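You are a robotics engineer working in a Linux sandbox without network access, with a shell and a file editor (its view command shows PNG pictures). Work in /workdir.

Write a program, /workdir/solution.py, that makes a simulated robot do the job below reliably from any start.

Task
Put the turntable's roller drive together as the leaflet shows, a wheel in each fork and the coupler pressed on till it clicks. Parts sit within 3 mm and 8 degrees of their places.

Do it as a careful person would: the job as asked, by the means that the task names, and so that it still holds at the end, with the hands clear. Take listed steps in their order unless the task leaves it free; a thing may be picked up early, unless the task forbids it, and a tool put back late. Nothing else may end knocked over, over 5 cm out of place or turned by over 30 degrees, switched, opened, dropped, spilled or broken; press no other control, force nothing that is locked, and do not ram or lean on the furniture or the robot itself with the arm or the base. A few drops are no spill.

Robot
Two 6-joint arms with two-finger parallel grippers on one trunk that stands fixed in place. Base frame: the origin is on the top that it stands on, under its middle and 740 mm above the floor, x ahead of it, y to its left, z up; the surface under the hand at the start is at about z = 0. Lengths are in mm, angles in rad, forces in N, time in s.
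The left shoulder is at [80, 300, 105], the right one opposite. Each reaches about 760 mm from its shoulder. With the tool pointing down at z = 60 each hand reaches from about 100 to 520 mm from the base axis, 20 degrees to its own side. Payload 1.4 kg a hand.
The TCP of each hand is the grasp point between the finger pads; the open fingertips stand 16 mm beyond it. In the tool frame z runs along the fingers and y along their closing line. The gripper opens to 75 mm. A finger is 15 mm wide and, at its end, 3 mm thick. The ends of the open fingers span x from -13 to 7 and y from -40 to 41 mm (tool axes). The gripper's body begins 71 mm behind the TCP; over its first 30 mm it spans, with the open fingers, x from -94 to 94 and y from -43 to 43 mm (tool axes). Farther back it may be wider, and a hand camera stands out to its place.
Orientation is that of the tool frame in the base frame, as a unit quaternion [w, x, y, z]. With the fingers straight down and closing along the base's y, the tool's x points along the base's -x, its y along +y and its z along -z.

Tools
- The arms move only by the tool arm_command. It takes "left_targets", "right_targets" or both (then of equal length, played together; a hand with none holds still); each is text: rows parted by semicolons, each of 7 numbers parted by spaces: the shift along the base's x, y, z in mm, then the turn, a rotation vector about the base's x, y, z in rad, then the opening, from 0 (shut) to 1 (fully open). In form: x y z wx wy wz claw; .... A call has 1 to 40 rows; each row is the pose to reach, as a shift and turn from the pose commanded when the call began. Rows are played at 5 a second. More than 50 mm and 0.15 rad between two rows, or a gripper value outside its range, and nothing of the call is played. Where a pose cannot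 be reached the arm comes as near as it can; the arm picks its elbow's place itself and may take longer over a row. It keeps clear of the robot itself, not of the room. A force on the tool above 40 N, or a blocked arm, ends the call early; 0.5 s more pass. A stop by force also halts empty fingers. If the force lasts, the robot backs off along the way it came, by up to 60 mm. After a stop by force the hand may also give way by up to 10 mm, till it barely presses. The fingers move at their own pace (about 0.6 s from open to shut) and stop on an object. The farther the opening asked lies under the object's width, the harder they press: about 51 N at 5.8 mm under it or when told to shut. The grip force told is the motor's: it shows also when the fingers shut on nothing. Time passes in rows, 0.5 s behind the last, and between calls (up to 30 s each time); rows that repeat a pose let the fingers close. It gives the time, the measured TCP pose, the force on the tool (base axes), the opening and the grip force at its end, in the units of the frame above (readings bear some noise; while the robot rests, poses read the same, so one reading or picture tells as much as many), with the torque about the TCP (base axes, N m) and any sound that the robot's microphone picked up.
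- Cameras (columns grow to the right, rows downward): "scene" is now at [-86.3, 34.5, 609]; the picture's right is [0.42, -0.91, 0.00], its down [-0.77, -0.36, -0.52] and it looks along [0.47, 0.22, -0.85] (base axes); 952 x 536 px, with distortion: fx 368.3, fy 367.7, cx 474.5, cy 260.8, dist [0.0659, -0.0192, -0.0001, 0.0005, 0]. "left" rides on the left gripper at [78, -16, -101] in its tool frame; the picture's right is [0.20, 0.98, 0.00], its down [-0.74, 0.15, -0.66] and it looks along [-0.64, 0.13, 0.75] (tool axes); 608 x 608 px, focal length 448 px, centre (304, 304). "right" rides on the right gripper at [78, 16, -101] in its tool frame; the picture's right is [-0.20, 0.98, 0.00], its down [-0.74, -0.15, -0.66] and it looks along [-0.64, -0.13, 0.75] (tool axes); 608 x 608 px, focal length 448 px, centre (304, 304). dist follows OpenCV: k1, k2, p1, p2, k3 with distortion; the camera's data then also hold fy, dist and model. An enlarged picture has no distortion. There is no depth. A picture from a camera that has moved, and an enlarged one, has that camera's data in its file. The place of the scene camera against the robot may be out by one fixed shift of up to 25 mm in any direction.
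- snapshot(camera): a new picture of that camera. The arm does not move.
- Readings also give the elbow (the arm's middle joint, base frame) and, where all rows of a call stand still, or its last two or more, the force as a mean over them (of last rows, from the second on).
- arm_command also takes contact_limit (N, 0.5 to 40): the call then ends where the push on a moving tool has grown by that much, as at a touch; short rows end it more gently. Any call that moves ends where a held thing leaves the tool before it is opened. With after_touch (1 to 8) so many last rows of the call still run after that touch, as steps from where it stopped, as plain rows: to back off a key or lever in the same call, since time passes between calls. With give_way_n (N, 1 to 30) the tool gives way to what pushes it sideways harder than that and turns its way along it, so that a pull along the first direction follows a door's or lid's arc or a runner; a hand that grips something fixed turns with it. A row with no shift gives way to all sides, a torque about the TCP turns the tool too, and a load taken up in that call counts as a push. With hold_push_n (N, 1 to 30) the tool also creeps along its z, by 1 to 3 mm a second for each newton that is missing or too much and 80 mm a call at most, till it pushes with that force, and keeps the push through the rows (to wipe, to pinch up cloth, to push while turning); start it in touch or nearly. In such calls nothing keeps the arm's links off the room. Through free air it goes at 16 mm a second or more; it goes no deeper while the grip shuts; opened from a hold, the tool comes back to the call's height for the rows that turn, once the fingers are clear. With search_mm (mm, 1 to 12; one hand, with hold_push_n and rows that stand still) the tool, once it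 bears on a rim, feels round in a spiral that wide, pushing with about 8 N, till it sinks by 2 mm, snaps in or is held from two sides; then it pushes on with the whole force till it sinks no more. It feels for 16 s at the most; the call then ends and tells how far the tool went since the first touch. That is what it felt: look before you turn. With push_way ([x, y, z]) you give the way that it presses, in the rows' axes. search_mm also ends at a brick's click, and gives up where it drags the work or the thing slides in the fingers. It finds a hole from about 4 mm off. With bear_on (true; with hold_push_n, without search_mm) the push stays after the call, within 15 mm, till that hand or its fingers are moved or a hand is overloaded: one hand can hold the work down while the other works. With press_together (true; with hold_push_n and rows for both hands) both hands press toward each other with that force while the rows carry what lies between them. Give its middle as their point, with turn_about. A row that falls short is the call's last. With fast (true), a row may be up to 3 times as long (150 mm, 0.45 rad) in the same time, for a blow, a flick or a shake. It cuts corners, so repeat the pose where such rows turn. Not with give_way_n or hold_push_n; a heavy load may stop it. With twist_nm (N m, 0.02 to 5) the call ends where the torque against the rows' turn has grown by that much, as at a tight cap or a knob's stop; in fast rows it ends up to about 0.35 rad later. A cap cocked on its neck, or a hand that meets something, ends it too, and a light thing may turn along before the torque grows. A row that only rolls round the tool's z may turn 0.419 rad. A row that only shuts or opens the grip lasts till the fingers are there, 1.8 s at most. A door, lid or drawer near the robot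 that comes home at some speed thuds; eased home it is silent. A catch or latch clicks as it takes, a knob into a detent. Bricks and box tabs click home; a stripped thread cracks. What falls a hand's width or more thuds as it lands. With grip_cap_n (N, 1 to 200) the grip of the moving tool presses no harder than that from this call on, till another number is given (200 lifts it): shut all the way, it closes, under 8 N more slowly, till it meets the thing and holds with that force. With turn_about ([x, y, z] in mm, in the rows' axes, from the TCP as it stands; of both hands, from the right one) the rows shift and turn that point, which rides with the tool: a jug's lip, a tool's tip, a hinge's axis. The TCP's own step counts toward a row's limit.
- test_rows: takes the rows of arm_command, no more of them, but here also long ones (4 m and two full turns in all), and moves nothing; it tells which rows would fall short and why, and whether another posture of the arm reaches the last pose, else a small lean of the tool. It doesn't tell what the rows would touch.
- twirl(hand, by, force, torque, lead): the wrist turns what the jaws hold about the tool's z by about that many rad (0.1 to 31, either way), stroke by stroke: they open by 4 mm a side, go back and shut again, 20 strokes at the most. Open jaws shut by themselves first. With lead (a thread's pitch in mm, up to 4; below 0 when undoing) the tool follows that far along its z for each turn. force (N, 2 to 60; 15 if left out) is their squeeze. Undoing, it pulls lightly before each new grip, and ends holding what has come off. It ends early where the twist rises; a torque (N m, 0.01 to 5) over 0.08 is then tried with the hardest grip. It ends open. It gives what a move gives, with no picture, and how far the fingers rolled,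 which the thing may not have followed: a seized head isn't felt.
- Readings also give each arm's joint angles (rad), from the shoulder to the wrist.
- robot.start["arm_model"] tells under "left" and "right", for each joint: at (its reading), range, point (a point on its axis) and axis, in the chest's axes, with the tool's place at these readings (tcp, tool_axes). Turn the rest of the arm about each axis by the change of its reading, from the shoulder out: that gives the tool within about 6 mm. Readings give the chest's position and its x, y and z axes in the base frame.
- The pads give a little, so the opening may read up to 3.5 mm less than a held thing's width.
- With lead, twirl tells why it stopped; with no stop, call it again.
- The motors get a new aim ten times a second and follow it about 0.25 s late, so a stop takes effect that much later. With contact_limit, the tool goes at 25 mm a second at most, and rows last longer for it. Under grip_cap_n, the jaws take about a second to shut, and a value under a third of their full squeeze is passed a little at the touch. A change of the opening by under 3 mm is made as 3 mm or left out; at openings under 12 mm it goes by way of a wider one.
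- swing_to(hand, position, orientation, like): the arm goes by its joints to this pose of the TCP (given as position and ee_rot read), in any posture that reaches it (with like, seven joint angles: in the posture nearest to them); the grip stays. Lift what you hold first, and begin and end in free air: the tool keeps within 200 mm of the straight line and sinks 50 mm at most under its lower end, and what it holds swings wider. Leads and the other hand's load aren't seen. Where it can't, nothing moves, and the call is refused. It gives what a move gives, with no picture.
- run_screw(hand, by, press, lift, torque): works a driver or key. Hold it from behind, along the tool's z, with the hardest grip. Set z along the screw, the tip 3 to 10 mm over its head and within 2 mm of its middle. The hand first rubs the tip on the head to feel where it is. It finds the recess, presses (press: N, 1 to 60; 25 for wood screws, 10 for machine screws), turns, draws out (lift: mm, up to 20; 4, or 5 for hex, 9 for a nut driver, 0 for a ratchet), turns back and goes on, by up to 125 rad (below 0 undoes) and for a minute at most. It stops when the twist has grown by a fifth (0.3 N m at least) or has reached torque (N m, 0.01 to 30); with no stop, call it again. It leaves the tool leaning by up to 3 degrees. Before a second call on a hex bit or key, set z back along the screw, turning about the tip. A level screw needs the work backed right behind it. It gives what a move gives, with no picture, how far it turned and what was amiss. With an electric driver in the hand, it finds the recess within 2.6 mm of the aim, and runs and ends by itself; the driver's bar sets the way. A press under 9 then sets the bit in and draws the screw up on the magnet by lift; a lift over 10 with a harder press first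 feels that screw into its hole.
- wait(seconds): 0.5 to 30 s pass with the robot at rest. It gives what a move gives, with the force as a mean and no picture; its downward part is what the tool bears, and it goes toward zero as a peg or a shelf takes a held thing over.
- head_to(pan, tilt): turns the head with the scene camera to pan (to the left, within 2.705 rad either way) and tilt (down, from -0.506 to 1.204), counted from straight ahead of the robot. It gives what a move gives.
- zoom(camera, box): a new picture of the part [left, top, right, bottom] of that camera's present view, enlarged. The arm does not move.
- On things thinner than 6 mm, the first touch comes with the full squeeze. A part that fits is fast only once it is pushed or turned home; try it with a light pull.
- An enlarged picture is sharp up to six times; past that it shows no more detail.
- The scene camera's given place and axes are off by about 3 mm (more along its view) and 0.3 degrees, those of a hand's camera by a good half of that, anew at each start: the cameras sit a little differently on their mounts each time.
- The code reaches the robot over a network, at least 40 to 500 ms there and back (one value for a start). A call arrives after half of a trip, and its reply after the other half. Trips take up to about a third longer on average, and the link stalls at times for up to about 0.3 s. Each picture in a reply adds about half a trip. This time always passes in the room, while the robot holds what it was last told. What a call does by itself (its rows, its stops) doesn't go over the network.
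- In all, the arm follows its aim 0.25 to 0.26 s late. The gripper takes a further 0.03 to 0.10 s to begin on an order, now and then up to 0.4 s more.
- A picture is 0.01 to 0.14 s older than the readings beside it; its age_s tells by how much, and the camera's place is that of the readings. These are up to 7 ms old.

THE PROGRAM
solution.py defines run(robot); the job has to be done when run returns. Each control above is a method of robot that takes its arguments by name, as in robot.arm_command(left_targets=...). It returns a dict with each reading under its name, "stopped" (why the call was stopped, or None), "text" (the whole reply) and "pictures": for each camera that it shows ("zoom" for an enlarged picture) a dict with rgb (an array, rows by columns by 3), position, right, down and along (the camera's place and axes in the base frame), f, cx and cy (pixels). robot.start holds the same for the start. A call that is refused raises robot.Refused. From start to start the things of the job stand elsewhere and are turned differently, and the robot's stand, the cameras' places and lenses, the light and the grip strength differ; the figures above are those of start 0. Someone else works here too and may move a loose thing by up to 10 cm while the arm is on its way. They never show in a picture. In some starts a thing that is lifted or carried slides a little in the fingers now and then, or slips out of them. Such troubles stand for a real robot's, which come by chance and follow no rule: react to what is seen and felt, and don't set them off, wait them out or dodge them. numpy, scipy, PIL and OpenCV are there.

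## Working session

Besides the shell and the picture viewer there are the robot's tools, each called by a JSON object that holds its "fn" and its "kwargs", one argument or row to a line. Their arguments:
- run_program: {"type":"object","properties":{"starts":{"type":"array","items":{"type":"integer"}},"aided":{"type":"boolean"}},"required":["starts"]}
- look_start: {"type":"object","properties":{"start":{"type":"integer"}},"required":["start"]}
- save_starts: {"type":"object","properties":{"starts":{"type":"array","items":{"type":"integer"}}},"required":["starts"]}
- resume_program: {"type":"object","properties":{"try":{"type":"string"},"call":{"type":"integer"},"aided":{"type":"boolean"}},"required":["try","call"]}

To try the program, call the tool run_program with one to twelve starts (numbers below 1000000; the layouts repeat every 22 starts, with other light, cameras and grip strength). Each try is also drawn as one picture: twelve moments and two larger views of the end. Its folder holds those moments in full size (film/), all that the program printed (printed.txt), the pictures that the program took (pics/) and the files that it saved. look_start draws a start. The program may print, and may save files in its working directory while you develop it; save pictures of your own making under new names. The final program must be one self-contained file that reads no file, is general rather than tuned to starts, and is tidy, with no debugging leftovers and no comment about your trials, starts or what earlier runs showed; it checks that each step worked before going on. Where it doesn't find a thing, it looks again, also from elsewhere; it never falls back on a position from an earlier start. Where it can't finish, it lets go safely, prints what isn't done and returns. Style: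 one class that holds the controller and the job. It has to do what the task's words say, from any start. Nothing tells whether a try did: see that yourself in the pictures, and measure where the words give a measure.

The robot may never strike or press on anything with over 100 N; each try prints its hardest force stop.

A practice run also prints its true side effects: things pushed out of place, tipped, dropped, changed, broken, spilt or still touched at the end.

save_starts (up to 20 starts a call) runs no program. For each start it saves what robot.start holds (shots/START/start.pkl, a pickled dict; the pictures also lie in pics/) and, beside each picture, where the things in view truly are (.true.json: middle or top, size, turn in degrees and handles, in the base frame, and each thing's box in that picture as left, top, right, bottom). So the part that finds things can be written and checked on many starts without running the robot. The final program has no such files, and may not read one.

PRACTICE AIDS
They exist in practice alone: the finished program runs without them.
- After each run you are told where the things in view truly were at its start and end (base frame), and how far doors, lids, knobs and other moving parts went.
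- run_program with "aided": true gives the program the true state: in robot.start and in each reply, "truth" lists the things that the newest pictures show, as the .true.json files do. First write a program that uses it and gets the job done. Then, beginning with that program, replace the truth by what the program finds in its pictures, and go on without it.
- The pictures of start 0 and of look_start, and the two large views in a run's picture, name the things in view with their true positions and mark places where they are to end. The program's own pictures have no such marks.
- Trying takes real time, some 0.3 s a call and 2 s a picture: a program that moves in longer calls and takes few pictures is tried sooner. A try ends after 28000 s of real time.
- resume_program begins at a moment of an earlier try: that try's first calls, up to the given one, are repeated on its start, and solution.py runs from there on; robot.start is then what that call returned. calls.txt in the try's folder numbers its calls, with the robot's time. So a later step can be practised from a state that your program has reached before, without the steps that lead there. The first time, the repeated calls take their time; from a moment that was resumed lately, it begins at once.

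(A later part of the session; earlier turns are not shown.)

```bash
cd /workdir; cat src/c_arms.py src/d_control.py
```

```text
# ---------------------------------------------------------------- arms

JOINTS = [0, 1, 3, 4, 5, 6]
FRICTION_LAG = np.array([4.5, 10, 9, 9.5, 9, 6]) / 1000        # rad, by which a moving joint trails its command
TREMOR = FRICTION_LAG * (1, 1, -1, 1, 1, 1)
STRAIGHTEST_ELBOW = 0.3
FULL_OPENING = 75
HOVER = 50

# Obstacles are upright boxes: a pose, the half sizes, and a radius by which the box grows sideways.
MAST = [(shift(z=40), (0, 0, 40), 62), (shift(z=90), (0, 0, 17), 40), (turn("y", -8), (0, 0, 650), 22)]
ARM_BASES = [(shift(60, y), *size) for y in (300, -300) for size in (((0, 0, 115), 48), ((17, 100, 48), 19))]


def make_arm(start, side):
    """An arm's kinematics and its state.

    A posture is its joint readings plus their estimated errors, `bias`; `trim` is added to commands against sag.
    `shunned` lists postures that the robot would not take."""
    model, picture = start["arm_model"][side], start["pictures"][side]
    axes, chest = np.array(model["axis"])[JOINTS], np.array(start["chest position"])
    tool = frame(Rotation.from_quat(np.roll(start[side + "_ee_rot"], -1)).as_matrix(), start[side + "_position"])
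    limits = np.array(model["range"])[JOINTS].T
    limits[0, 2] = STRAIGHTEST_ELBOW
    return Record(side=side, axes=axes / norm(axes, axis=1)[:, None], points=np.array(model["point"])[JOINTS] + chest,
                  zero=np.array(model["at"])[JOINTS], limits=limits, shunned=np.zeros((0, 6)),
                  tool=frame(Rotation.from_matrix(np.transpose(model["tool_axes"])).as_matrix(), model["tcp"] + chest),
                  eye=inv(tool) @ camera_pose(picture), calibrated=False,
                  bias=np.zeros(6), trim=np.array([0, -0.004, 0, 0, 0, 0]), doubt=np.eye(6) * np.radians(1.5) ** 2,
                  reading=None, command=None, push=0, width=FULL_OPENING, opening=FULL_OPENING, load=None)


def camera_pose(picture):
    axes = np.transpose([picture["right"], picture["down"], picture["along"]])
    return frame(Rotation.from_matrix(axes).as_matrix(), picture["position"])


def links(arm, postures):
    """How each link has moved from where the arm's model has it."""
    frames = [np.eye(4)]
    for axis, point, change in zip(arm.axes, arm.points, np.transpose(postures - arm.zero)):
        rotation = Rotation.from_rotvec(np.multiply.outer(change, axis)).as_matrix()
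        frames.append(frames[-1] @ frame(rotation, point - rotation @ point))
    return frames[1:]


def posture_of(arm):
    return arm.reading + arm.bias


def tool_of(arm, postures=None):
    return links(arm, posture_of(arm) if postures is None else postures)[-1] @ arm.tool


def jacobian(arm, frames, point):
    """The shift and turn of a point that rides with the tool, for a turn of each joint."""
    columns = []
    for link, axis, pivot in zip(frames, arm.axes, arm.points):
        axis = link[..., :3, :3] @ axis
        columns.append(np.concatenate([np.cross(axis, point - carry(link, pivot[None])[..., 0, :]), axis], -1))
    return np.stack(columns, -1)


def solve(arm, tools, postures=None):
    """Postures for a stack of tool poses, and by how much each falls short (a degree counts as 3.5 mm)."""
    low, high = arm.limits + arm.bias + [[0.03], [-0.03]]
    if postures is None:
        out = carry(tools, np.array([[-44.0, 0, 0]]))[:, 0] - arm.points[0]
        bearing = np.arctan2(out[:, 1], out[:, 0])
        roll = (np.arctan2(-tools[:, 0, 1], tools[:, 1, 1]) - bearing + np.pi) % (2 * np.pi) - np.pi
        postures = np.c_[-bearing, np.tile([0.5, 1.5, 1.1, np.pi / 2], (len(tools), 1)), roll]
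    scale = np.r_[1, 1, 1, 200, 200, 200]
    for _ in range(15):
        postures = np.clip(postures, low, high)
        frames = links(arm, postures)
        now = frames[-1] @ arm.tool
        miss = difference(tools, now) * scale
        if np.abs(miss).max() < 0.02:
            break
        slopes = jacobian(arm, frames, now[:, :3, 3]) * scale[:, None]
        back = np.swapaxes(slopes, 1, 2)
        step = np.linalg.solve(back @ slopes + 10 * np.eye(6), back @ miss[..., None])[..., 0]
        postures = postures + step / np.maximum(1, np.abs(step).max(1, keepdims=True) / 0.5)
    return np.clip(postures, low, high), norm(miss, axis=1)


def miss_of(arm, goal, leeway):
    """How far the pinch is from its goal, in units of the leeway along the tool's axes."""
    pinch = tool_of(arm) @ PINCH
    miss = difference(goal @ PINCH, pinch)
    return np.hypot(norm(miss[:3] @ pinch[:3, :3] / leeway), norm(miss[3:]) / 0.06)


def arm_spheres(arm, postures):
    """Spheres that cover the gripper's body, its camera, the wrist and the forearm: centres and radii."""
    frames = links(arm, postures)
    hand = np.array([(x, y, -86, 26) for x in (-72, -44, -16) for y in (-24, 24)]
                    + [(-44, 0, -125, 33), (-44, 0, -165, 33), (30, 0, -108, 14), (*arm.eye[:3, 3], 19)])
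    forearm = arm.points[2] + np.outer([0.2, 0.45, 0.7, 1], arm.points[3] - arm.points[2])
    centres = [carry(frames[5] @ arm.tool, hand[:, :3]), carry(frames[3], arm.points[4:5] + 20 * arm.axes[4]),
               carry(frames[2], forearm)]
    return np.concatenate(centres, -2), np.r_[hand[:, 3], 42, 70, 60, 50, 42]


def finger_points(opening):
    """Points along the fingers' edges, in the tool's frame."""
    corners = np.vstack(fingers(opening))
    return np.unique(np.vstack([corners] + [piece[-4:] * share + piece[-8:-4] * (1 - share)
                                            for piece in fingers(opening) for share in (0.33, 0.67)]), axis=0)


def gaps(points, obstacles):
    """Each point's distance from the nearest obstacle."""
    nearest = np.inf
    for pose, half, radius in obstacles:
        beyond = np.maximum(np.abs((points - pose[:3, 3]) @ pose[:3, :3]) - half, 0)
        sideways = np.maximum(np.hypot(beyond[..., 0], beyond[..., 1]) - radius, 0)
        nearest = np.minimum(nearest, np.hypot(sideways, beyond[..., 2]))
    return nearest


def skew(kind, held):
    """By how many degrees a part, posed in the tool's frame, is turned from the way in which it is best held.

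    A wheel's twist between the pads counts double."""
    if kind is WHEEL:
        return np.hypot(90 - angle(held[..., 2, 0]), 2 * (90 - angle(held[..., 1, 0])))
    return angle(-held[..., 2, 2])


def nearness(postures, others):
    """For each posture, how many of the others lie close to it."""
    return np.exp(-(((postures[..., None, :] - others) / (0.2, 0.2, 0.2, 0.2, 0.2, 0.4)) ** 2).sum(-1)).sum(-1)


def lean(tools):
    return angle(-tools[..., 2, 2])


STEPS = [(GUIDE, 0), (WHEEL, 0), (WHEEL, 1), (WHEEL, 2), (COUPLER, 0)]
MOST_SKEW = 17
MOST_PUSH = 31


class Assembler:
    """The controller and the job. A step that goes wrong raises RuntimeError and is tried afresh."""

    def __init__(self, robot):
        self.robot = robot
        self.arms = [make_arm(robot.start, side) for side in ("left", "right")]
        self.main = self.arms[0]
        self.white = {camera: white_of(camera, picture) for camera, picture in robot.start["pictures"].items()}
        self.scene_error = np.eye(4)
        self.plinth = self.leaflet = None
        self.guide = shift(z=13)            # the seated guide's pose in the plinth's frame
        self.seated = set()                 # the steps whose parts were seen in their places
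        self.bare = np.zeros(TABLE_GRID.shape[:2], np.uint8)    # where the last search saw bare table
        self.clicked = self.unsure = False
        self.setbacks = 0
        self.read(robot.start)

    # ------------------------------------------------------------ moving

    def read(self, reply):
        for arm in self.arms:
            arm.reading = np.array(reply[arm.side + "_joint angles"])[JOINTS]
            arm.width, arm.push = reply[arm.side + "_grip_width"], reply[arm.side + "_wrist_force"][2]
        for sound in re.findall("snap|click|pop", str(reply.get("heard"))):
            self.clicked = sound != "pop"

    def rows_for(self, arm, steps):
        text = "; ".join(" ".join(f"{value:.5f}" for value in (*step, arm.opening / FULL_OPENING)) for step in steps)
        return {arm.side + "_targets": text}

    def steps_to(self, arm, commands):
        """Rows count from the last command. When that is not known, a swing on the spot sets it anew."""
        if arm.command is None:
            here, arm.command = tool_of(arm, arm.reading), arm.reading
            with suppress(self.robot.Refused):
                self.read(self.robot.swing_to(
                    hand=arm.side, position=here[:3, 3].tolist(), like=np.insert(arm.reading, 2, 0).tolist(),
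                    orientation=np.roll(Rotation.from_matrix(here[:3, :3]).as_quat(), 1).tolist()))
        return difference(tool_of(arm, commands), tool_of(arm, arm.command))

    def send(self, arm, steps, end, **options):
        """Plays rows up to the command `end`, and checks that the arm got there with what it held."""
        reply = self.robot.arm_command(**self.rows_for(arm, steps), **options)
        self.read(reply)
        trouble = reply["stopped"] or ("out of reach" if "out of reach" in reply["text"] else None)
        arm.command = None if trouble else end
        if trouble:
            self.read(self.robot.wait(seconds=1))
        if arm.load and arm.width < arm.load.kind.width - 8:
            name, arm.load, arm.command = arm.load.kind.name, None, None
            raise RuntimeError(f"the {name} slipped out of the fingers")
        if trouble:
            arm.shunned = np.vstack([arm.shunned, posture_of(arm)])
            raise RuntimeError(f"the {arm.side} arm was stopped: {trouble}")

    def drive(self, arm, postures):
        """Commands these postures, one a row."""
        for first in range(0, len(postures), 40):
            commands = postures[first:first + 40] - arm.bias + arm.trim
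            self.send(arm, self.steps_to(arm, commands), commands[-1])

    def allowed(self, arm, postures):
        """Asks the robot how many of these postures it would take, before it keeps clear of itself."""
        steps = self.steps_to(arm, postures - arm.bias + arm.trim)
        short = re.search(r"short: row (\d+)", self.robot.test_rows(**self.rows_for(arm, steps))["text"])
        return int(short[1]) - 1 if short else len(postures)

    def follow(self, arm, postures, pace=12):
        """Moves through the postures at `pace` mm a row. Each joint's command leads it by what friction holds back."""
        path = [posture_of(arm)]
        for posture in postures:
            step = difference(tool_of(arm, posture), tool_of(arm, path[-1]))
            rows = max(norm(step[:3]) / pace, norm(step[3:]) / 0.08, np.abs(posture - path[-1]).max() / 0.08)
            path += list(np.linspace(path[-1], posture, int(rows) + 2)[1:])
        self.drive(arm, path[1:] + np.clip(np.diff(path, axis=0) / 0.001, -1, 1) * FRICTION_LAG)

    def posture_for(self, arm, goal):
        postures, short = solve(arm, goal[None], posture_of(arm)[None])
        if short[0] > 10:
            raise RuntimeError(f"the {arm.side} arm cannot reach its goal")
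        return postures[0]

    def ease(self, arm, goal):
        """A slow, short move with a slight tremor that dies away, so that friction leaves no joint short of its aim.

        Returns what the joints still lack."""
        end = self.posture_for(arm, goal)
        rows = min(int(norm((goal - tool_of(arm))[:3, 3]) / 0.8) + 1, 29)
        path = np.vstack([np.linspace(posture_of(arm), end, rows + 1)[1:], np.tile(end, (11, 1))])
        tremor = np.outer(np.r_[np.ones(rows), np.linspace(1, 0.1, 10), 0] * (-1) ** np.arange(rows + 11), TREMOR)
        size = next((size for size in (2.8, 1.6) if self.allowed(arm, path + size * tremor) == len(path)), 1)
        self.drive(arm, path + size * tremor)
        return end - posture_of(arm)

    def reach(self, arm, goal, leeway):
        """A straight move through free air, eased in if the readings put the pinch outside the leeway of its goal."""
        if miss_of(arm, goal, (4, 4, 4)) > 1:
            self.follow(arm, [self.posture_for(arm, goal)])
        if arm.push > 8 and (tool_of(arm) - goal)[2, 3] > 4:
            arm.shunned = np.vstack([arm.shunned, posture_of(arm)])
            raise RuntimeError(f"something is in the way of the {arm.side} hand")
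        if miss_of(arm, goal, leeway) > 1:
            lack = self.ease(arm, goal)
            arm.trim = np.clip(arm.trim + 0.5 * lack, -0.02, 0.02)

    def rise(self, arm, height):
        self.follow(arm, solve(arm, shift(z=[height]) @ tool_of(arm), posture_of(arm)[None])[0])

    def grip(self, arm, opening, **options):
        arm.opening = opening
        self.send(arm, np.zeros((2, 6)), arm.command, **options)

    # ------------------------------------------------------------ planning

    def crowding(self, arm, postures, opening, passing=False):
        """How near the arm comes to things in each posture: 0 with room to spare, 1 in touch."""
        tips = finger_points(opening)
        obstacles = MAST + ARM_BASES + [(shift(z=22 * passing - 500), (2000, 2000, 500), 0)]
        if self.plinth is not None:
            base = shift(*self.plinth[:2, 3]) @ turn("z", heading(self.plinth))
            obstacles += [(base, (115, 115, FLOOR), 0), (base, (0, 0, FLOOR + 25), 12)]
            obstacles += [(base, (0, 0, FLOOR + 22), 110), (base, (0, 0, FLOOR + 34), 20)] * passing
        if self.leaflet is not None:
            obstacles.append((self.leaflet @ turn("y", 30) @ shift(60, 0, 152), (65, 215, 157), 0))
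        for other in self.arms:
            if other is not arm:
                obstacles += [(shift(*centre), (0, 0, radius + 12), radius + 12)
                              for centre, radius in zip(*arm_spheres(other, posture_of(other)))]
        if arm.load and passing:
            tips = np.vstack([tips, carry(arm.load.held, np.vstack(solids_of(arm.load.kind))[::7])])
        centres, radii = arm_spheres(arm, postures)
        margins = 16 if passing else np.interp(tips[:, 2], (-30, 10), (12, 2))
        return np.maximum((1 - gaps(carry(tool_of(arm, postures), tips), obstacles) / margins).max(1),
                          (1 - (gaps(centres, obstacles) - radii) / 26).max(1)).clip(0)

    def rate(self, arm, tools, opening, hover=HOVER):
        """How awkward it is to come down on each tool pose (infinite if impossible), and the postures above them."""
        low, short = solve(arm, tools)
        high, short_above = solve(arm, shift(z=hover) @ tools, low)
        costs = np.full(len(tools), np.inf)
        fine = (short < 0.5) & (short_above < 10)
        if fine.any():
            low = low[fine]
            play = np.abs(low[:, None] - arm.bias - arm.limits).min((1, 2))
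            crowd = self.crowding(arm, np.vstack([low, high[fine]]), opening).reshape(2, -1).max(0)
            cost = lean(tools[fine]) ** 2 / 20 + 60 * crowd ** 2 + 200 * (0.2 - play).clip(0) + low[:, 5] ** 2
            costs[fine] = np.where((crowd < 0.62) & (play > 0.06), cost + 40 * nearness(low, arm.shunned), np.inf)
        return costs, high

    def routes(self, arm, goal):
        """Routes to a posture, which rise and draw the hand in by several amounts, and their costs."""
        ends = np.array([posture_of(arm), goal])
        tools = tool_of(arm, ends)
        out = carry(tools, np.array([[-44.0, 0, -165]]))[:, 0] - arm.points[0]
        radii = norm(out[:, :2], axis=1)
        routes = []
        for extra, radius, rolls in product((0, 20, 45, 75), (1000, 320, 250, 200, 160), ((0, 1), (0, 0), (1, 1))):
            up = shift(z=np.maximum(tools[:, 2, 3], tools[:, 2, 3].min() + extra) - tools[:, 2, 3]) @ tools
            inward = np.minimum(radius / radii - 1, 0)
            routes.append(np.vstack([up, shift(*(out[:, :2] * inward[:, None]).T) @ up]))
        count = len(routes)
        vias = solve(arm, np.vstack(routes), np.tile(ends, (2 * count, 1)))[0].reshape(count, 4, 6)
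        vias[1::3, 3, 5], vias[2::3, 2, 5] = vias[1::3, 2, 5], vias[2::3, 3, 5]
        corners = np.concatenate([np.tile(ends, (count, 1, 1)), vias], 1)[:, [0, 2, 4, 5, 3, 1]]
        shares = np.r_[np.linspace(0, 1, 3)[1:], np.linspace(1, 2, 7)[1:], np.linspace(2, 3, 13)[1:],
                       np.linspace(3, 4, 7)[1:], np.linspace(4, 5, 3)[1:]]
        blend = np.array([np.interp(shares, range(6), row) for row in np.eye(6)]).T
        paths = (blend @ corners).reshape(-1, 6)
        poses = tool_of(arm, paths)
        poses[:, 2, 3] = (tool_of(arm, corners.reshape(-1, 6))[:, 2, 3].reshape(count, 6) @ blend.T).ravel()
        paths = solve(arm, poses, paths)[0].reshape(count, -1, 6)
        crowd = self.crowding(arm, paths[:, 1:-2].reshape(-1, 6), arm.width, passing=True).reshape(count, -1).max(1)
        length = np.abs(np.diff(corners, axis=1)) @ (1, 1, 1, 0.5, 0.5, 0.3)
        return paths, np.where(crowd < 0.85, length.sum(1) + 12 * crowd ** 2, np.inf)

    def travel(self, arm, goal, beyond=()):
        """Goes to a posture if the robot allows a route, and then the postures `beyond`; tells whether it did."""
        paths, costs = self.routes(arm, goal)
        costs += 4 * nearness(paths, arm.shunned).max(1)
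        while np.isfinite(costs).any():
            path = paths[np.argmin(costs)]
            taken = self.allowed(arm, np.vstack([path, *beyond]))
            if taken == len(path) + len(beyond):
                route = [posture_of(arm)]
                for posture in path:
                    if np.abs(posture - route[-1]).max() > 0.04:
                        route.append(posture)
                self.follow(arm, route[1:-1] + [goal], pace=18 if arm.load else 35)
                return True
            if taken >= len(path) - 1:
                break
            costs[nearness(paths, path[taken]).max(1) > 0.8] = np.inf
        return False

    def visit(self, arm, tools, hover=HOVER, extra=0):
        """Travels to above the least awkward of the tool poses that the robot would go down to; returns which it is."""
        costs, postures = self.rate(arm, tools, arm.width, hover)
        costs, lows = costs + extra, solve(arm, tools, postures)[0]
        around = shift([0, 0, 2, -2, 0, 0], [0, 0, 0, 0, 2, -2], [hover / 2, hover / 4, -2, -2, -2, -2])
        for _ in range(min(40, np.isfinite(costs).sum())):
            best = np.argmin(costs)
            lead = 1.3 * FRICTION_LAG * np.sign(lows[best] - postures[best])
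            beyond = solve(arm, around @ tools[best], np.tile(lows[best], (6, 1)))[0] + lead
            if self.travel(arm, postures[best], [*beyond, lows[best] + TREMOR, lows[best] - TREMOR] if hover else ()):
                return best
            arm.shunned = np.vstack([arm.shunned, lows[best]])
            costs += 40 * nearness(lows, lows[best])
            costs[best] = np.inf
        raise RuntimeError(f"the {arm.side} arm has no clear posture for its next step")

    def park(self, arm, bearing=15):
        """Draws the hand in, on a bearing in degrees that counts outward from straight ahead."""
        spot = shift(*arm.points[0, :2]) @ turn("z", [bearing * np.sign(arm.points[0, 1])]) @ shift(170, 0, 125)
        goal = solve(arm, spot @ DOWN)[0][0]
        if np.abs(goal - posture_of(arm)).max() > 0.1 and not self.travel(arm, goal):
            raise RuntimeError(f"the {arm.side} arm has no clear way back")
```

```bash
cd /workdir; cat src/e_seeing.py
```

```text
    # ------------------------------------------------------------ looking

    def picture(self, arm=None, box=None):
        """A view from an arm's camera, in which its fingers count as hiding things, or else from the scene camera."""
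        camera = arm.side if arm else "scene"
        reply = self.robot.zoom(camera=camera, box=box) if box else self.robot.snapshot(camera=camera)
        picture = reply["pictures"]["zoom" if box else camera]
        if not arm:
            return make_view(picture, self.scene_error @ camera_pose(picture), self.white[camera])
        view = make_view(picture, tool_of(arm) @ arm.eye, self.white[camera])
        view = without(view, [block((-40, 40), (19, 40), (50,))], view.camera, 0)
        return without(view, fingers(arm.width), tool_of(arm)) if arm.calibrated else view

    def close_up(self, view, arm, place, radius):
        """An enlarged view of what lies within the radius of a place in the view."""
        size = np.array(view.hidden.shape[::-1])
        half = np.clip(radius * magnification(view, shift(*place)), size[1] / 12, size[1] / 2) * size / size[1]
        middle = project(view, place) - view.middle
        middle = middle * (1 + view.bulge * (middle ** 2).sum() / view.focal ** 2) + view.middle
        middle = np.clip(middle, half, size - half)
        return self.picture(arm, [int(value) for value in (*(middle - half), *(middle + half))])

    def calibrate(self, arm):
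        """Finds where the hand's camera truly sits, from its view of the open fingers."""
        tool, view = tool_of(arm), self.picture(arm)
        views = [view, self.close_up(view, arm, carry(tool, np.array([[-5.0, 0, 0]]))[0], 50)]
        seen, support = fit(views, Record(skin=[("black", fingers(arm.width))]), tool, 2, 0.1, reach=4)
        if support < 0.4:
            raise RuntimeError(f"the {arm.side} camera does not make out the fingers")
        arm.eye, arm.calibrated = inv(seen) @ tool @ arm.eye, True

    def learn(self, arm, pose, too_high, spread):
        """Corrects the joint readings by a thing that is known to lie level; returns the correction for its pose.

        `spread` tells how exactly its height (mm) and its slopes about its own x and y (degrees) were measured."""
        before = tool_of(arm)
        slopes = jacobian(arm, links(arm, posture_of(arm)), pose[:3, 3])
        slopes = np.vstack([slopes[2], pose[:3, :2].T @ slopes[3:]])
        miss = np.r_[-too_high, pose[:3, :2].T @ np.cross(pose[:3, 2], (0, 0, 1))]
        doubt = arm.doubt + np.eye(6) * np.radians(0.1) ** 2
        noise = np.diag(np.r_[spread[0], np.radians(spread[1:])] ** 2)
        gain = doubt @ slopes.T @ inv(slopes @ doubt @ slopes.T + noise)
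        arm.bias, arm.doubt = arm.bias + gain @ miss, doubt - gain @ slopes @ doubt
        return tool_of(arm) @ inv(before)

    def see_plinth(self, arm, search=False):
        """Measures the plinth, and the guide on it, with the hand's camera; returns the view."""
        view = self.picture(arm)
        bare = without(view, solids_of(arm.load.kind), tool_of(arm) @ arm.load.held, 3) if arm.load else view
        pose, support = (self.plinth, 0) if search else fit([bare], PLINTH, self.plinth, 4, 1.5, reach=4)
        if support < 0.55:
            trials = match(bare, PLINTH, shift(z=np.arange(-15, 16, 5)) @ self.plinth, 40, 2.5)[:3]
            pose, support = best_of(fit([bare], PLINTH, trial, 8, 4, reach=8) for trial in trials)
            if support < 0.45:
                self.plinth = None
                raise RuntimeError("the plinth is not where it was seen")
        correction = self.learn(arm, pose, pose[2, 3] - FLOOR, (0.3, 0.15, 0.15))
        view.camera = bare.camera = correction @ view.camera
        self.plinth = correction @ pose
        return view

    def supports(self, view):
        """The plinth's top and the table, each with a view in which all else is hidden, the seated parts too."""
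        if self.leaflet is not None:
            view = without(view, solids_of(LEAFLET), self.leaflet, 8)
        for seat in self.plinth @ self.guide @ FORKS[self.filled()]:
            view = without(view, [lathe((14, -12), (14, 12))], seat, 2)
        top = shadow(view, solids_of(PLINTH)[2:], self.plinth)
        return [(FLOOR, Record(**{**vars(view), "hidden": view.hidden | (1 - top)})),
                (0, Record(**{**vars(view), "hidden": view.hidden | top}))]

    def spot(self, kind, view, arm=None, near=None):
        """The pose of a loose part of that kind in the view, or None."""
        places = [place for level, part in self.supports(view)
                  for place in blobs(part, kind, level)[:2 if level else 4]]
        if near is not None:
            places = sorted((place for place in places if norm(place[:2] - near[:2]) < 150),
                            key=lambda place: norm(place[:2] - near[:2]))
        for place in places:
            close = self.close_up(view, arm, place, kind.reach + 20)
            pose, support = recognise(close, kind, place, place[2] - 10)
            taken = self.plinth @ self.guide @ FORKS[self.filled()] if kind is WHEEL else []
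            if support > kind.enough and all(norm((pose - seat)[:2, 3]) > 24 for seat in taken):
                return pose
        return None

    def survey(self, pan):
        """The scene camera's view, with the head turned that far toward the working arm's side."""
        self.read(self.robot.head_to(pan=pan * np.sign(self.main.points[0, 1]), tilt=1.05))
        return self.picture()

    def lookouts(self):
        """Views, and the arms that take them. The working hand goes wherever the most table is still unseen."""
        arm, other = sorted(self.arms, key=lambda arm: arm is not self.main)
        span = norm(TABLE_GRID[..., :2] - arm.points[0, :2], axis=-1)
        open_ground = gaps(TABLE_GRID, ARM_BASES + MAST + [
            (self.plinth, (115, 115, 50), 15), (self.leaflet @ shift(200), (200, 210, 50), 15)]) > 0
        bare = self.bare = np.zeros_like(self.bare)
        for count in range(10):
            if count or self.setbacks:
                view = self.picture(arm)
                bare |= bare_table(view, 380)
                yield view, arm
            self.park(other, -45 if count % 6 > 2 else 15)
            for pan in (0.3, -0.55, 0.9) if count % 3 == 0 else (0.3,):
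                view = self.survey(pan)
                bare |= bare_table(view)
                yield view, None
            table = cv2.fillConvexPoly(bare * 0, cv2.convexHull(cv2.findNonZero(np.uint8(room_in(bare) > 30))), 1)
            worth = cv2.GaussianBlur(np.float32(open_ground * table * (1 - bare)), (0, 0), 45 / CELL)
            worth *= (room_in(table) > 70) * (span > 120) * (span < 450)
            worth /= 400 + norm(TABLE_GRID[..., :2] - tool_of(arm)[:2, 3], axis=-1)
            place = TABLE_GRID.reshape(-1, 3)[worth.argmax()]
            open_ground &= norm(TABLE_GRID - place, axis=-1) > 80
            with suppress(RuntimeError):
                self.look_at(arm, place[:2])

    def look_at(self, arm, place):
        """Brings the hand to where its camera looks down on a place."""
        aside = np.array([0, -70, 70])
        tools = pairs(shift(*place, 130) @ turn("z", np.arange(0, 360, 15)), shift(-20, aside) @ DOWN)
        self.visit(arm, tools, 0, np.tile(np.abs(aside) / 3, 24))

    def find_plinth(self):
        """Finds the plinth and the leaflet behind it, and has the nearer arm take a close look."""
        for bearing, pan in product((None, 15, -45), (0.3, -0.3)):
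            for arm in self.arms if bearing is not None else ():
                self.park(arm, bearing)
            view = self.survey(pan)
            trials = [pose for y in (-280, 0, 280) for pose in
                      match(view, PLINTH, shift(300, y, FLOOR) @ turn("z", np.arange(0, 90, 9)), 150, 6)[:2]]
            pose, support = best_of(fit([view], PLINTH, trial, 25, (0.3, 0.3, 8), reach=8) for trial in trials)
            if support > 0.55:
                break
        else:
            raise RuntimeError("the plinth is not to be seen")
        drop = shift(z=FLOOR - pose[2, 3])
        self.scene_error, view.camera, pose = drop @ self.scene_error, drop @ view.camera, drop @ pose
        bare = without(view, solids_of(PLINTH), pose, 5)
        behind = shift(pose[0, 3] + 190, pose[1, 3]) @ turn("z", np.arange(-60, 61, 6))
        trials = [trial for y in (-80, 40, 160) for trial in match(bare, LEAFLET, shift(y=y) @ behind, 66, 6)[:2]]
        self.leaflet, _ = best_of(fit([bare], LEAFLET, trial, (10, 30, 0.5), (0.3, 0.3, 5), 8) for trial in trials)
        self.plinth = pose = pose @ turn("z", 90 * round((heading(self.leaflet) - heading(pose)) / 90))
        arm = self.main = min(self.arms, key=lambda arm: norm(arm.points[0, :2] - pose[:2, 3]))
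        self.look_at(arm, pose[:2, 3])
        if not arm.calibrated:
            self.calibrate(arm)
        self.see_plinth(arm, search=True)
        slip = shift(*(self.plinth - pose)[:2, 3])
        self.scene_error, self.leaflet = slip @ self.scene_error, slip @ self.leaflet

    def find(self, kind):
        """Looks for a loose part, with the scene camera and then with the hands' cameras."""
        for view, arm in self.lookouts():
            pose = self.spot(kind, view, arm)
            if pose is not None:
                ray, height = pose[:3, 3] - view.camera[:3, 3], underside(kind, pose)
                return shift(*(ray * (FLOOR * (height > FLOOR / 2) - height) / ray[2])) @ pose
        raise RuntimeError(f"no loose {kind.name} is to be seen")
```

```bash
cd /workdir; cat src/f_job.py
```

```text
    # ------------------------------------------------------------ handling

    def seats(self, kind, number):
        """The poses that a part may end in."""
        if kind is WHEEL:
            return self.plinth @ self.guide @ FORKS[number] @ kind.likeness
        return self.plinth @ (shift(z=13) if kind is GUIDE else shift(z=23) @ turn("z", -90)) @ kind.likeness

    def grasps(self, arm, kind, pose, seats):
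        """Ways to grasp a part: the tool's poses, and what each costs apart from getting there."""
        twists = turn("z", np.arange(-45, 46, 15) if kind is WHEEL else [0])
        holds = pairs(pairs(turn(kind.axis, np.arange(0, 360, 10)), twists), turn("y", np.arange(-180, 180, 7.5)))
        tools = pose @ holds @ DOWN @ inv(PINCH)
        tools = tools[(lean(tools) < 48) & (np.abs(tools[:, 2, 1]) < 0.37)]
        tips = carry(tools, finger_points(kind.width + 12))[..., 2].min(1)
        lift = (underside(kind, pose) + kind.tip_floor - tips).clip(0)
        tools, lift = shift(z=lift[lift < 5]) @ tools[lift < 5], lift[lift < 5]
        skews = skew(kind, inv(tools) @ pose)
        onward = np.full(len(tools), 50.0)
        if arm is self.main and skews.min(initial=90) < MOST_SKEW:
            square = skews < MOST_SKEW
            costs = self.rate(arm, pairs(seats, inv(pose) @ tools[square]), kind.width)[0]
            onward[square] = np.minimum(costs.reshape(len(seats), -1).min(0), 50)
        return tools, 3 * lift + skews ** 2 / 20 + 40 * np.abs(tools[:, 2, 1]) + onward

    def bother(self, arm, kind, pose, seats):
        """The cost of the arm's best grasp of a part."""
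        tools, costs = self.grasps(arm, kind, pose, seats)
        return (costs + self.rate(arm, tools, kind.width + 12)[0]).min(initial=np.inf)

    def descend(self, arm, aim, stages):
        """Comes down toward the tool pose that `aim` measures anew after each move, and returns that pose.

        A stage is a height over the pose and the leeway allowed there."""
        goal = aim()
        for height, leeway in stages:
            for attempt in range(10):
                if miss_of(arm, shift(z=height) @ goal, leeway) < 1 + attempt / 8:
                    break
                self.reach(arm, shift(z=height) @ goal, leeway)
                goal = aim()
            else:
                raise RuntimeError("the hand does not come to its mark")
        return goal

    def settle(self, arm, kind, pose):
        """Puts a part's measured pose into its usual form, and learns from it if it lies plainly on the table."""
        if kind is WHEEL:
            pose = squared(pose, (0, 0, 1))
        if angle(pose[2, 2]) < 9 and abs(underside(kind, pose)) < 20:
            pose = self.learn(arm, pose, underside(kind, pose), kind.spread) @ pose
        return pose

    def pick(self, arm, kind, pose, seats):
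        """Grasps the part that was seen at that pose, and lifts it."""
        if not arm.calibrated:
            self.calibrate(arm)
        self.grip(arm, kind.width + 13)
        for stay in (0, 8, 20, 60, 500):
            pose = shift(z=max(0, -underside(kind, pose))) @ pose
            tools, costs = self.grasps(arm, kind, pose, seats)
            change = np.abs(solve(arm, shift(z=HOVER) @ tools)[0] - posture_of(arm))
            best = self.visit(arm, tools, extra=costs + 2 * change[:, 5] + stay * (change.max(1) > 0.2))
            if stay and change[best].max() <= 0.2:
                break
            view = self.picture(arm)
            pose = self.spot(kind, view, arm, near=pose[:3, 3])
            if pose is None:
                raise RuntimeError(f"the {kind.name} is no longer where it was seen")
            pose = self.settle(arm, kind, pose)
        else:
            raise RuntimeError(f"the hand does not come over the {kind.name}")
        hold = inv(pose) @ tools[best]

        def aim():
            nonlocal pose
            view.camera = tool_of(arm) @ arm.eye
            pose, support = fit([self.close_up(view, arm, pose[:3, 3], kind.reach + 10)], kind, pose, 3, 2)
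            if support < kind.enough - 0.08:
                raise RuntimeError(f"the {kind.name} is no longer where it was seen")
            pose = self.settle(arm, kind, pose)
            return pose @ hold

        self.descend(arm, aim, ((22, (4, 4, 5)), (0, (1.8, 2.5, 1.3))))
        held = inv(tool_of(arm)) @ pose
        self.grip(arm, 0, grip_cap_n=kind.squeeze)
        if abs(arm.width - kind.width + 1) > 4:
            raise RuntimeError(f"the fingers did not close on the {kind.name}")
        arm.load = Record(kind=kind, held=shift(y=-held[1, 3]) @ held, source=tool_of(arm))
        self.rise(arm, 42)
        self.see_load(arm, view)

    def see_load(self, arm, view):
        """Measures how the part now lies in the fingers; returns the enlarged view of it."""
        kind, tool = arm.load.kind, tool_of(arm)
        view.camera = tool @ arm.eye
        pose = tool @ arm.load.held
        close = self.close_up(view, arm, pose[:3, 3], kind.reach + 12)
        best = fit([close], kind, pose, 0.5, 0.7, reach=0.6)
        if best[1] < 0.9:
            wider = fit([close], kind, pose, (2, 0.3, 2) if kind is WHEEL else 2, 3, reach=2)
            best = wider if wider[1] > best[1] + 0.04 else best
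        if best[1] < 0.7:
            turns = pairs(turn("y", [-20, 0, 20]), turn("z", [-15, 0, 15] if kind is WHEEL else [0]))
            trials = tool @ pairs(shift(*block((-4, 0, 4), (0,), (-3, 0, 3, 6)).T) @ PINCH, turns)
            trials = match(close, kind, trials @ inv(PINCH) @ arm.load.held, 0, 2)[:5]
            wider = best_of(fit([close], kind, trial, 3, 8) for trial in trials)
            best = wider if wider[1] > best[1] + 0.04 else best
        if best[1] < kind.enough - 0.1:
            raise RuntimeError(f"the {kind.name} is not to be made out in the fingers")
        arm.load.held = inv(tool) @ best[0]
        if kind is WHEEL:
            arm.load.held = squared(arm.load.held, (0, 0, -1))
        return close

    def release(self, arm):
        """Opens the fingers a little and rises clear."""
        opening, arm.load = arm.load.kind.width + 10, None
        self.grip(arm, opening)
        self.rise(arm, 48)

    def set_down(self, arm):
        """Stands the held part, as upright as the arm allows, on a bare spot that suits the main arm.

        Failing that, it goes back to where it was taken from."""
        kind, held = arm.load.kind, arm.load.held
        room = room_in(self.bare | bare_table(self.survey(0.3)) | bare_table(self.survey(-0.3)))[::10, ::10]
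        spots = TABLE_GRID[::10, ::10]
        main_span, span = (norm(spots[..., :2] - one.points[0, :2], axis=-1) for one in (self.main, arm))
        fuss = (np.abs(main_span - 330) / 6 + (span - 470).clip(0) / 2 + (200 - span).clip(0) / 2
                + norm(spots[..., :2] - tool_of(arm)[:2, 3], axis=-1) / 15 + (kind.reach + 70 - room).clip(0) / 2)
        fuss[room < kind.reach + 25] = np.inf
        order = np.argsort(fuss, axis=None)[:30]
        poses = pairs(shift(*spots.reshape(-1, 3)[order].T), turn("z", np.arange(0, 360, 30)))
        onward = self.rate(self.main, shift(z=-underside(kind, np.eye(4))) @ poses @ DOWN @ inv(PINCH), kind.width + 12)
        onward = np.minimum(onward[0], 150).reshape(len(order), -1)
        onward = np.minimum(onward, np.roll(onward, 6, 1)) if kind is WHEEL else np.tile(onward.min(1)[:, None], 12)
        tilts = np.arange(-105, 106, 15)
        holds = inv(held) @ PINCH @ turn("y", tilts) @ inv(PINCH)
        useful = lean(holds) <= min(lean(inv(held)) + 0.1, 50)
        lift = -np.minimum(underside(kind, holds @ held), carry(holds, finger_points(kind.width))[..., 2].min(1) - 2)
        tools = np.vstack([pairs(poses, (shift(z=lift) @ holds)[useful]), [arm.load.source]])
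        costs = np.add.outer(onward + fuss.ravel()[order, None], tilts[useful] ** 2 / 9)
        goal = tools[self.visit(arm, tools, 40, np.r_[costs.ravel(), 600])]
        self.reach(arm, shift(z=10) @ goal, (3, 3, 3))
        self.follow(arm, solve(arm, shift(z=[-3]) @ goal, posture_of(arm)[None])[0], pace=4)
        self.release(arm)

    def fetch(self, kind, seats):
        """Ends with a part of that kind held squarely in the main hand, by way of the table if need be."""
        for _ in range(5):
            pose = self.find(kind)
            if kind is WHEEL:
                pose = squared(pose, (0, 0, 1))
            self.park(next(arm for arm in self.arms if arm is not self.main))
            arm = min(self.arms, key=lambda arm: self.bother(arm, kind, pose, seats) + 20 * (arm is not self.main))
            if arm is not self.main:
                self.park(self.main)
            self.pick(arm, kind, pose, seats)
            if arm is self.main and skew(kind, arm.load.held) < MOST_SKEW:
                return
            self.set_down(arm)
            self.park(arm)
        raise RuntimeError(f"the {kind.name} does not come squarely into the hand")

    def see_guide(self, views, forks):
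        """Measures how the guide, with wheels in these forks, lies in the dish, where it may have turned."""
        whole = Record(skin=[("brown", solids_of(GUIDE) + placed(FORKS[forks], solids_of(WHEEL)[:1]))])

        def measure(guess):
            return fit(views, whole, guess, (1.5, 1.5, 0.001), (0.001, 0.001, 3), reach=4)

        pose, support = measure(self.plinth @ self.guide)
        if support < 0.7:
            trials = match(views[0], whole, self.plinth @ self.guide @ turn("z", np.arange(-57, 60, 3)), 0, 2)
            pose, support = best_of([(pose, support), *map(measure, trials[:2])])
        if support < 0.42 or norm((pose - self.plinth)[:2, 3]) > 4:
            self.seated.discard((GUIDE.name, 0))
            raise RuntimeError("the roller guide is not where it was put")
        self.guide = inv(self.plinth) @ pose

    def insert(self, kind, number):
        """Brings the held part to its seat and lets go of it there."""
        arm, self.unsure = self.main, True
        which = self.visit(arm, self.seats(kind, number) @ inv(arm.load.held))

        def aim():
            view = self.see_plinth(arm)
            close = self.see_load(arm, view)
            if kind is WHEEL:
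                views = [without(part, solids_of(kind), tool_of(arm) @ arm.load.held) for part in (view, close)]
                self.see_guide(views, self.filled())
            return self.seats(kind, number)[which] @ inv(arm.load.held)

        brink = kind.stages[-1][0]
        for x, y in ((0, 0), (0, 0), (0.8, 0), (-0.8, 0), (0, 0.8), (0, -0.8)):
            goal = self.descend(arm, lambda: aim() @ shift(x, y), kind.stages[-1:] if x or y else kind.stages)
            stop = max(0, FLOOR + FORK_TOP - (goal @ FINGERTIP)[2, 3]) if kind is WHEEL else 0
            if self.sinks(arm, goal, brink - 8, 2.5) and self.sinks(arm, goal, stop, max(2.2, 3.5 - stop)):
                if kind is WHEEL:
                    self.square_guide(arm, shift(z=stop) @ goal)
                if kind is not COUPLER or self.press(arm, goal):
                    return self.release(arm)
            self.follow(arm, [self.posture_for(arm, shift(z=brink + 1) @ goal)])
        raise RuntimeError(f"the {kind.name} does not go into its place")

    def sinks(self, arm, goal, height, leeway):
        """Eases the hand down to a height over the goal, and tells whether it got there."""
        self.ease(arm, shift(z=height) @ goal)
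        return (tool_of(arm) - goal)[2, 3] < height + leeway

    def square_guide(self, arm, goal):
        """Turns a guide that has strayed back to its place, by the wheel that is still held in its fork."""
        if abs(heading(self.guide)) > 2.5:
            back = turn("z", -np.clip(heading(self.guide), -12, 12))
            self.ease(arm, self.plinth @ back @ inv(self.plinth) @ goal)
            self.guide = back @ self.guide

    def press(self, arm, goal):
        """Pushes the coupler down, a little harder each time, then takes the push off; tells whether it clicked."""
        self.clicked = False
        postures = solve(arm, shift(z=-np.arange(0, 70, 1.5)) @ goal, np.tile(posture_of(arm), (47, 1)))[0]
        for row in range(2, len(postures), 2):
            self.drive(arm, postures[row - 1:row + 1])
            if self.clicked or arm.push > MOST_PUSH:
                break
        self.drive(arm, postures[row::-2])
        return self.clicked

    def check(self, kind, number):
        """Tells, by a look from where the hand is, whether the guide or a wheel sits in its place."""
        arm = self.main
        view = self.see_plinth(arm)
        if kind is WHEEL:
            self.see_guide([view], sorted({*self.filled(), number}))
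        seat = self.seats(kind, number)[0]
        close = self.close_up(view, arm, seat[:3, 3], kind.reach + 15)
        pose, support = fit([close], kind, seat, (0.5, 0.2, 3) if kind is WHEEL else 2, 3)
        off = inv(seat) @ pose
        self.seated.discard((kind.name, number))
        if support < 0.42 or norm(off[:3, 3] + (0, 0, 0.7)) > 2.6 or max(skew(kind, DOWN @ off), abs(heading(off))) > 7:
            return False
        if kind is GUIDE:
            self.guide = shift(z=13) @ turn("z", heading(off))
        self.seated.add((kind.name, number))
        return True

    def inspect(self, kind, number):
        """Tells whether the guide or a wheel sits in its place, with a second look from the side if need be."""
        turns = np.arange(0, 360, 15)
        for aside in (0, 90):
            tools = shift(z=60) @ self.seats(kind, number)[0] @ turn("z", turns) @ DOWN @ inv(PINCH)
            self.visit(self.main, tools, 0, np.abs((turns - aside + 90) % 180 - 90))
            if self.check(kind, number):
                return True
        return False

    def withdraw(self):
        """Raises the hands from wherever they were stopped. A coupler that has clicked home stays there."""
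        for arm in self.arms:
            if arm.load and arm.load.kind is COUPLER and self.clicked:
                self.release(arm)
            if tool_of(arm)[2, 3] < 100:
                self.rise(arm, min(50, 110 - tool_of(arm)[2, 3]))

    def empty_hands(self):
        for arm in self.arms:
            if arm.load:
                self.set_down(arm)

    # ------------------------------------------------------------ the job

    def filled(self):
        return [number for number in range(3) if (WHEEL.name, number) in self.seated]

    def undone(self):
        return [(kind, number) for kind, number in STEPS
                if not (self.clicked if kind is COUPLER else (kind.name, number) in self.seated)]

    def next_step(self):
        """Fits the next part or, when all are on, looks the wheels over once more; tells whether the job is done."""
        self.withdraw()
        if self.plinth is None:
            self.find_plinth()
        self.empty_hands()
        if not self.undone():
            return all(self.inspect(WHEEL, number) for number in range(3))
        kind, number = self.undone()[0]
        if kind is COUPLER or not (self.unsure and self.inspect(kind, number)):
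            self.unsure = False
            self.fetch(kind, self.seats(kind, number))
            self.insert(kind, number)
            if kind is not COUPLER and not self.check(kind, number):
                raise RuntimeError(f"the {kind.name} does not sit in its place")
        self.unsure = False
        return False

    def run(self):
        troubles = (RuntimeError, self.robot.Refused)
        for arm in self.arms:
            with suppress(*troubles):
                self.park(arm, np.degrees(-arm.reading[0]) * np.sign(arm.points[0, 1]))
        for _ in range(40):
            try:
                if self.setbacks > 7 or self.next_step():
                    break
                self.setbacks = 0
                for arm in self.arms:
                    arm.shunned = arm.shunned[:0]
            except troubles as trouble:
                print(f"Trying again, as {trouble}.")
                self.setbacks += 1
        for step in (self.withdraw, self.empty_hands, lambda: self.park(self.main, 70)):
            with suppress(*troubles):
                step()
        for kind, number in self.undone():
            print(f"Not done: the {kind.name} {number + 1} is not in its place.")


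def run(robot):
    Assembler(robot).run()
```

```bash
cd /workdir; cat dev/env dev/rep.py dev/off.py dev/t_sd.py dev/lg.sh dev/sum.sh dev/ed.py; sed -n 1,40p dev/t_cou.py; ls runs | tail -15
```

```text
import sys,glob,json,pickle,os; sys.path.insert(0,'/workdir/dev')
from job import *
import job as J
np.set_printoptions(precision=2,suppress=True,linewidth=200)
def pics(run):
    calls=[l.split() for l in open(f'/workdir/runs/{run}/calls.txt')]
    n=[int(c[0]) for c in calls if c[3] in('snapshot','zoom')]
    fs=sorted((f for f in glob.glob(f'/workdir/runs/{run}/pics/*.png') if not os.path.basename(f).startswith('000')),key=lambda f:int(os.path.basename(f).split('_')[0]))
    assert len(n)==len(fs),(len(n),len(fs)); return dict(zip(n,fs))
def pic(f):
    p=json.load(open(f[:-4]+'.json')); p['rgb']=cv2.imread(f)[...,::-1].copy(); return p
def pz(T): return '%s h%.1f t%s' % (T[:3, 3], heading(T), np.degrees(T[:2, 2]))
class Run:
    def __init__(s,run): s.P=pics(run); s.C=pickle.load(open(f'/workdir/runs/{run}/cams.pkl','rb')); s.run=run
    def side(s,c):
        b=os.path.basename(s.P[c])
        if 'zoom' in b: return s.side(max(k for k in s.P if k<c and 'zoom' not in s.P[k]))
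        return [k for k in('left','right','scene') if k in b][0]
    def view(s,c):
        C=s.C[c]; v=make_view(pic(s.P[c]),C['camera'],C['white']); side=s.side(c)
        if side!='scene':
            tool,w,_=C['arms'][side]; v=without(v,[block((-40,40),(19,40),(50,))],v.camera,0); v=without(v,fingers(w),tool)
        return v
def show(v,kind=None,pose=None,tag=''):
    im=np.ascontiguousarray(np.clip((v.rgb[...,::-1]/255.)**.7*290,0,255).astype('uint8')); im[v.hidden>0]=im[v.hidden>0]*.8+(40,0,0)
    if kind is not None:
        for tone,pts,_ in outline(v,kind,pose,3):
            for u in project(v,carry(pose,pts)): cv2.circle(im,tuple(np.int32(u*16)),10,(0,255,0),-1,cv2.LINE_AA,4)
    cv2.putText(im,tag,(5,20),0,.6,(0,255,255),2); return im
from rep import *
class Fake:
    Refused=KeyError
    def __init__(s,n): s.start=pickle.load(open(f'/workdir/shots/{n%22}/start.pkl','rb'))
def state(run,call):
    job=Assembler(Fake(int(run.split('start')[1]))); C=pickle.load(open(f'/workdir/runs/{run}/cams.pkl','rb')); C=C[max(k for k in C if k<=call)]
    job.plinth,job.leaflet,job.guide=C['plinth'],C['leaflet'],C['guide']
    for a in job.arms:
        T,w,_=C['arms'][a.side]; a.reading=solve(a,T[None])[0][0]; a.width=w
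    job.main=min(job.arms,key=lambda a:norm(a.points[0,:2]-job.plinth[:2,3]))
    def follow(arm,postures,pace=0): job.route=np.array(postures); arm.reading=postures[-1]
    job.follow=follow
    return job
from off import *
import time
for run,call,side,n in (('024_start21',None,'right',21),('024_start18',None,'left',18),('024_start43',None,'right',43)):
    L=open(f'/workdir/runs/{run}/log.txt').read().split('\n')
    i=max(k for k,l in enumerate(L) if 'set_down' in l); call=int(L[i][1:].split()[0])
    R=Run(run); C=R.C
    if n==18: R.P={k+(k>211):f for k,f in R.P.items()}
    ks=[k for k in sorted(C) if k in R.P and C[k]["arms"][side][2] and "scene" in R.P[k]]
    k=ks[-1]; job=state(run,k); job.allowed=lambda arm,p:len(p); arm=[a for a in job.arms if a.side==side][0]
    arm.load=Record(kind=WHEEL,held=C[k]['arms'][side][2][1],source=shift(z=-42)@tool_of(arm))
    v=R.view(k); job.survey=lambda pan:v
    class Done(Exception):pass
    def reach(arm,goal,l): print(run,k,'goal',goal[:3,3].round(),'lean %.0f'%lean(goal),'part tilt %.0f'%(90-angle((goal@arm.load.held)[2,0])),'skew %.0f'%skew(WHEEL,arm.load.held),time.time()-t); raise Done
    job.reach=reach; t=time.time()
    try: job.set_down(arm)
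    except Done: pass
    except RuntimeError as e: print(run,e)
#!/bin/bash
# lg.sh RUN from to [grep -v pattern]
awk -v a=$2 -v b=$3 '{n=substr($1,2)+0; if (n>=a && n<=b) print}' /workdir/runs/$1/log.txt | grep -Ev "${4:-TRUTH}" | sed 's/  */ /g; s/\[ /[/g; s/ \]/]/g' | cut -c1-160
#!/bin/bash
# sum.sh NNN : short summary of each try of that run
for d in /workdir/runs/$1_*; do echo "== $(basename $d)"; grep -E "TROUBLE|NOT ALLOWED|REFUSED|REPLY|SINKS.*False|PRESSED False|Error|END|set_down|pick right.*XXX" $d/log.txt | grep -v "heard: snap" | cut -c1-170; echo "   seated: $(grep -c SEATED $d/log.txt) looks: $(grep -c look_at $d/log.txt) eases: $(grep -c ' ease ' $d/log.txt) last: $(grep TRUTH $d/log.txt | tail -1 | cut -c1-200)"; done
def sub(f,a,b):
    f={'a':'src/a_geometry.py','b':'src/b_vision.py','c':'src/c_arms.py','d':'src/d_control.py','e':'src/e_seeing.py','f':'src/f_job.py','h':'dev/hooks.py'}.get(f,f)
    f='/workdir/'+f; s=open(f).read(); assert s.count(a)==1,(f,a,s.count(a)); open(f,'w').write(s.replace(a,b))
def cut(f,a,b,new):
    """replace from the start of a up to (not including) b"""
    f={'a':'src/a_geometry.py','b':'src/b_vision.py','c':'src/c_arms.py','d':'src/d_control.py','e':'src/e_seeing.py','f':'src/f_job.py','h':'dev/hooks.py'}.get(f,f)
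    f='/workdir/'+f; s=open(f).read(); assert s.count(a)==1,(f,a,s.count(a)); i=s.index(a); j=s.index(b,i+len(a)) if b else len(s); open(f,'w').write(s[:i]+new+s[j:])
from rep import *
import re
def logged(run,name):
    out={}
    for l in open(f'runs/{run}/log.txt'):
        m=re.match(r'\[(\d+) \d+s\]\s+fit '+name+r' ([\d.]+) \[(.*?)\] h(\S+) t\[(.*?)\]',l)
        if m:
            p=np.array(m[3].split(),float); t=np.radians(np.array(m[5].split(),float)); z=np.r_[t,np.sqrt(max(0,1-t@t))]; h=np.radians(float(m[4]))
            x=np.array([np.cos(h),np.sin(h),0]); x[2]=-(x@z)/max(z[2],1e-3); x/=norm(x)
            out[int(m[1])]=(float(m[2]),frame(np.c_[x,np.cross(z,x),z],p))
    return out
if __name__=='__main__':
  for run in ('018_start0','018_start10','018_start3','018_start6'):
    R=Run(run)
    for c,(s,pose) in list(logged(run,'coupler').items())[:14]:
        v=R.view(c); warm,green,light=colours(v.rgb); w=R.C[c]['white']; warm=cv2.GaussianBlur(warm,(0,0),.7)-float(w[0]); green=green-float(w[1])
        res=[]
        for t in (v.tones['yellow'],np.clip((warm+2*green)/0.6,-1.2,2.4),np.clip((warm+green)/0.5,-1.4,2.2)):
            v.tones['yellow']=t; p,sup=fit([v],COUPLER,pose,3,2); res.append('%.2f %s'%(sup,(p-pose)[:3,3]))
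        print(run[4:],c,R.side(c),s,'|',' | '.join(res))
026_start119
026_start120
026_start121
027_start122
027_start123
027_start124
027_start125
027_start126
027_start127
027_start128
027_start129
027_start130
027_start131
027_start134
027_start138
```

```bash
cd /workdir; grep -n "TROUBLE\|DROP\|SEATED" runs/027_start124/log.txt | head -60; cat runs/027_start124/printed.txt
```

```text
54:[38 50s] DROP TROUBLE roller guide [348.47 434.39  72.99] plinth [348.51 197.79]
56:[40 54s] !! TROUBLE in grip the roller guide slipped out of the fingers
66:[46 62s] TROUBLE NOT SEATED roller guide 0 guide h0.0
73:[50 69s] TROUBLE NOT SEATED roller guide 0 guide h0.0
156:[103 141s] SEATED roller guide 0 guide h0.1
191:[125 165s] DROP TROUBLE wheel [465.41  23.09  58.98] plinth [349.6  197.35]
193:[127 169s] !! TROUBLE in grip the wheel slipped out of the fingers
204:[133 174s] TROUBLE NOT SEATED wheel 0 guide h0.1
213:[137 180s] TROUBLE NOT SEATED wheel 0 guide h0.2
339:[206 258s] SEATED wheel 0 guide h0.6
418:[250 314s] SEATED wheel 1 guide h1.3
529:[304 379s] SEATED wheel 2 guide h-0.6
621:[373 483s] DROP TROUBLE coupler [350.39 197.19 107.15] plinth [349.   194.37]
623:[375 486s] !! TROUBLE in grip the coupler slipped out of the fingers
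718:[435 554s] !! TROUBLE in descend the coupler is no longer where it was seen
776:[465 617s] !! TROUBLE in descend the coupler is no longer where it was seen
828:[491 662s] !! TROUBLE in descend the coupler is no longer where it was seen
886:[517 696s] !! TROUBLE in visit the left arm has no clear posture for its next step
892:[522 701s] !! TROUBLE in visit the left arm has no clear posture for its next step
897:[526 705s] !! TROUBLE in visit the left arm has no clear posture for its next step
902:[530 709s] !! TROUBLE in visit the left arm has no clear posture for its next step
907:[534 713s] !! TROUBLE in visit the left arm has no clear posture for its next step
Trying again, as the roller guide slipped out of the fingers.
Trying again, as the wheel slipped out of the fingers.
Trying again, as the coupler slipped out of the fingers.
Trying again, as the coupler is no longer where it was seen.
Trying again, as the coupler is no longer where it was seen.
Trying again, as the coupler is no longer where it was seen.
Trying again, as the left arm has no clear posture for its next step.
Trying again, as the left arm has no clear posture for its next step.
Trying again, as the left arm has no clear posture for its next step.
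Trying again, as the left arm has no clear posture for its next step.
Not done: the coupler 1 is not in its place.
```

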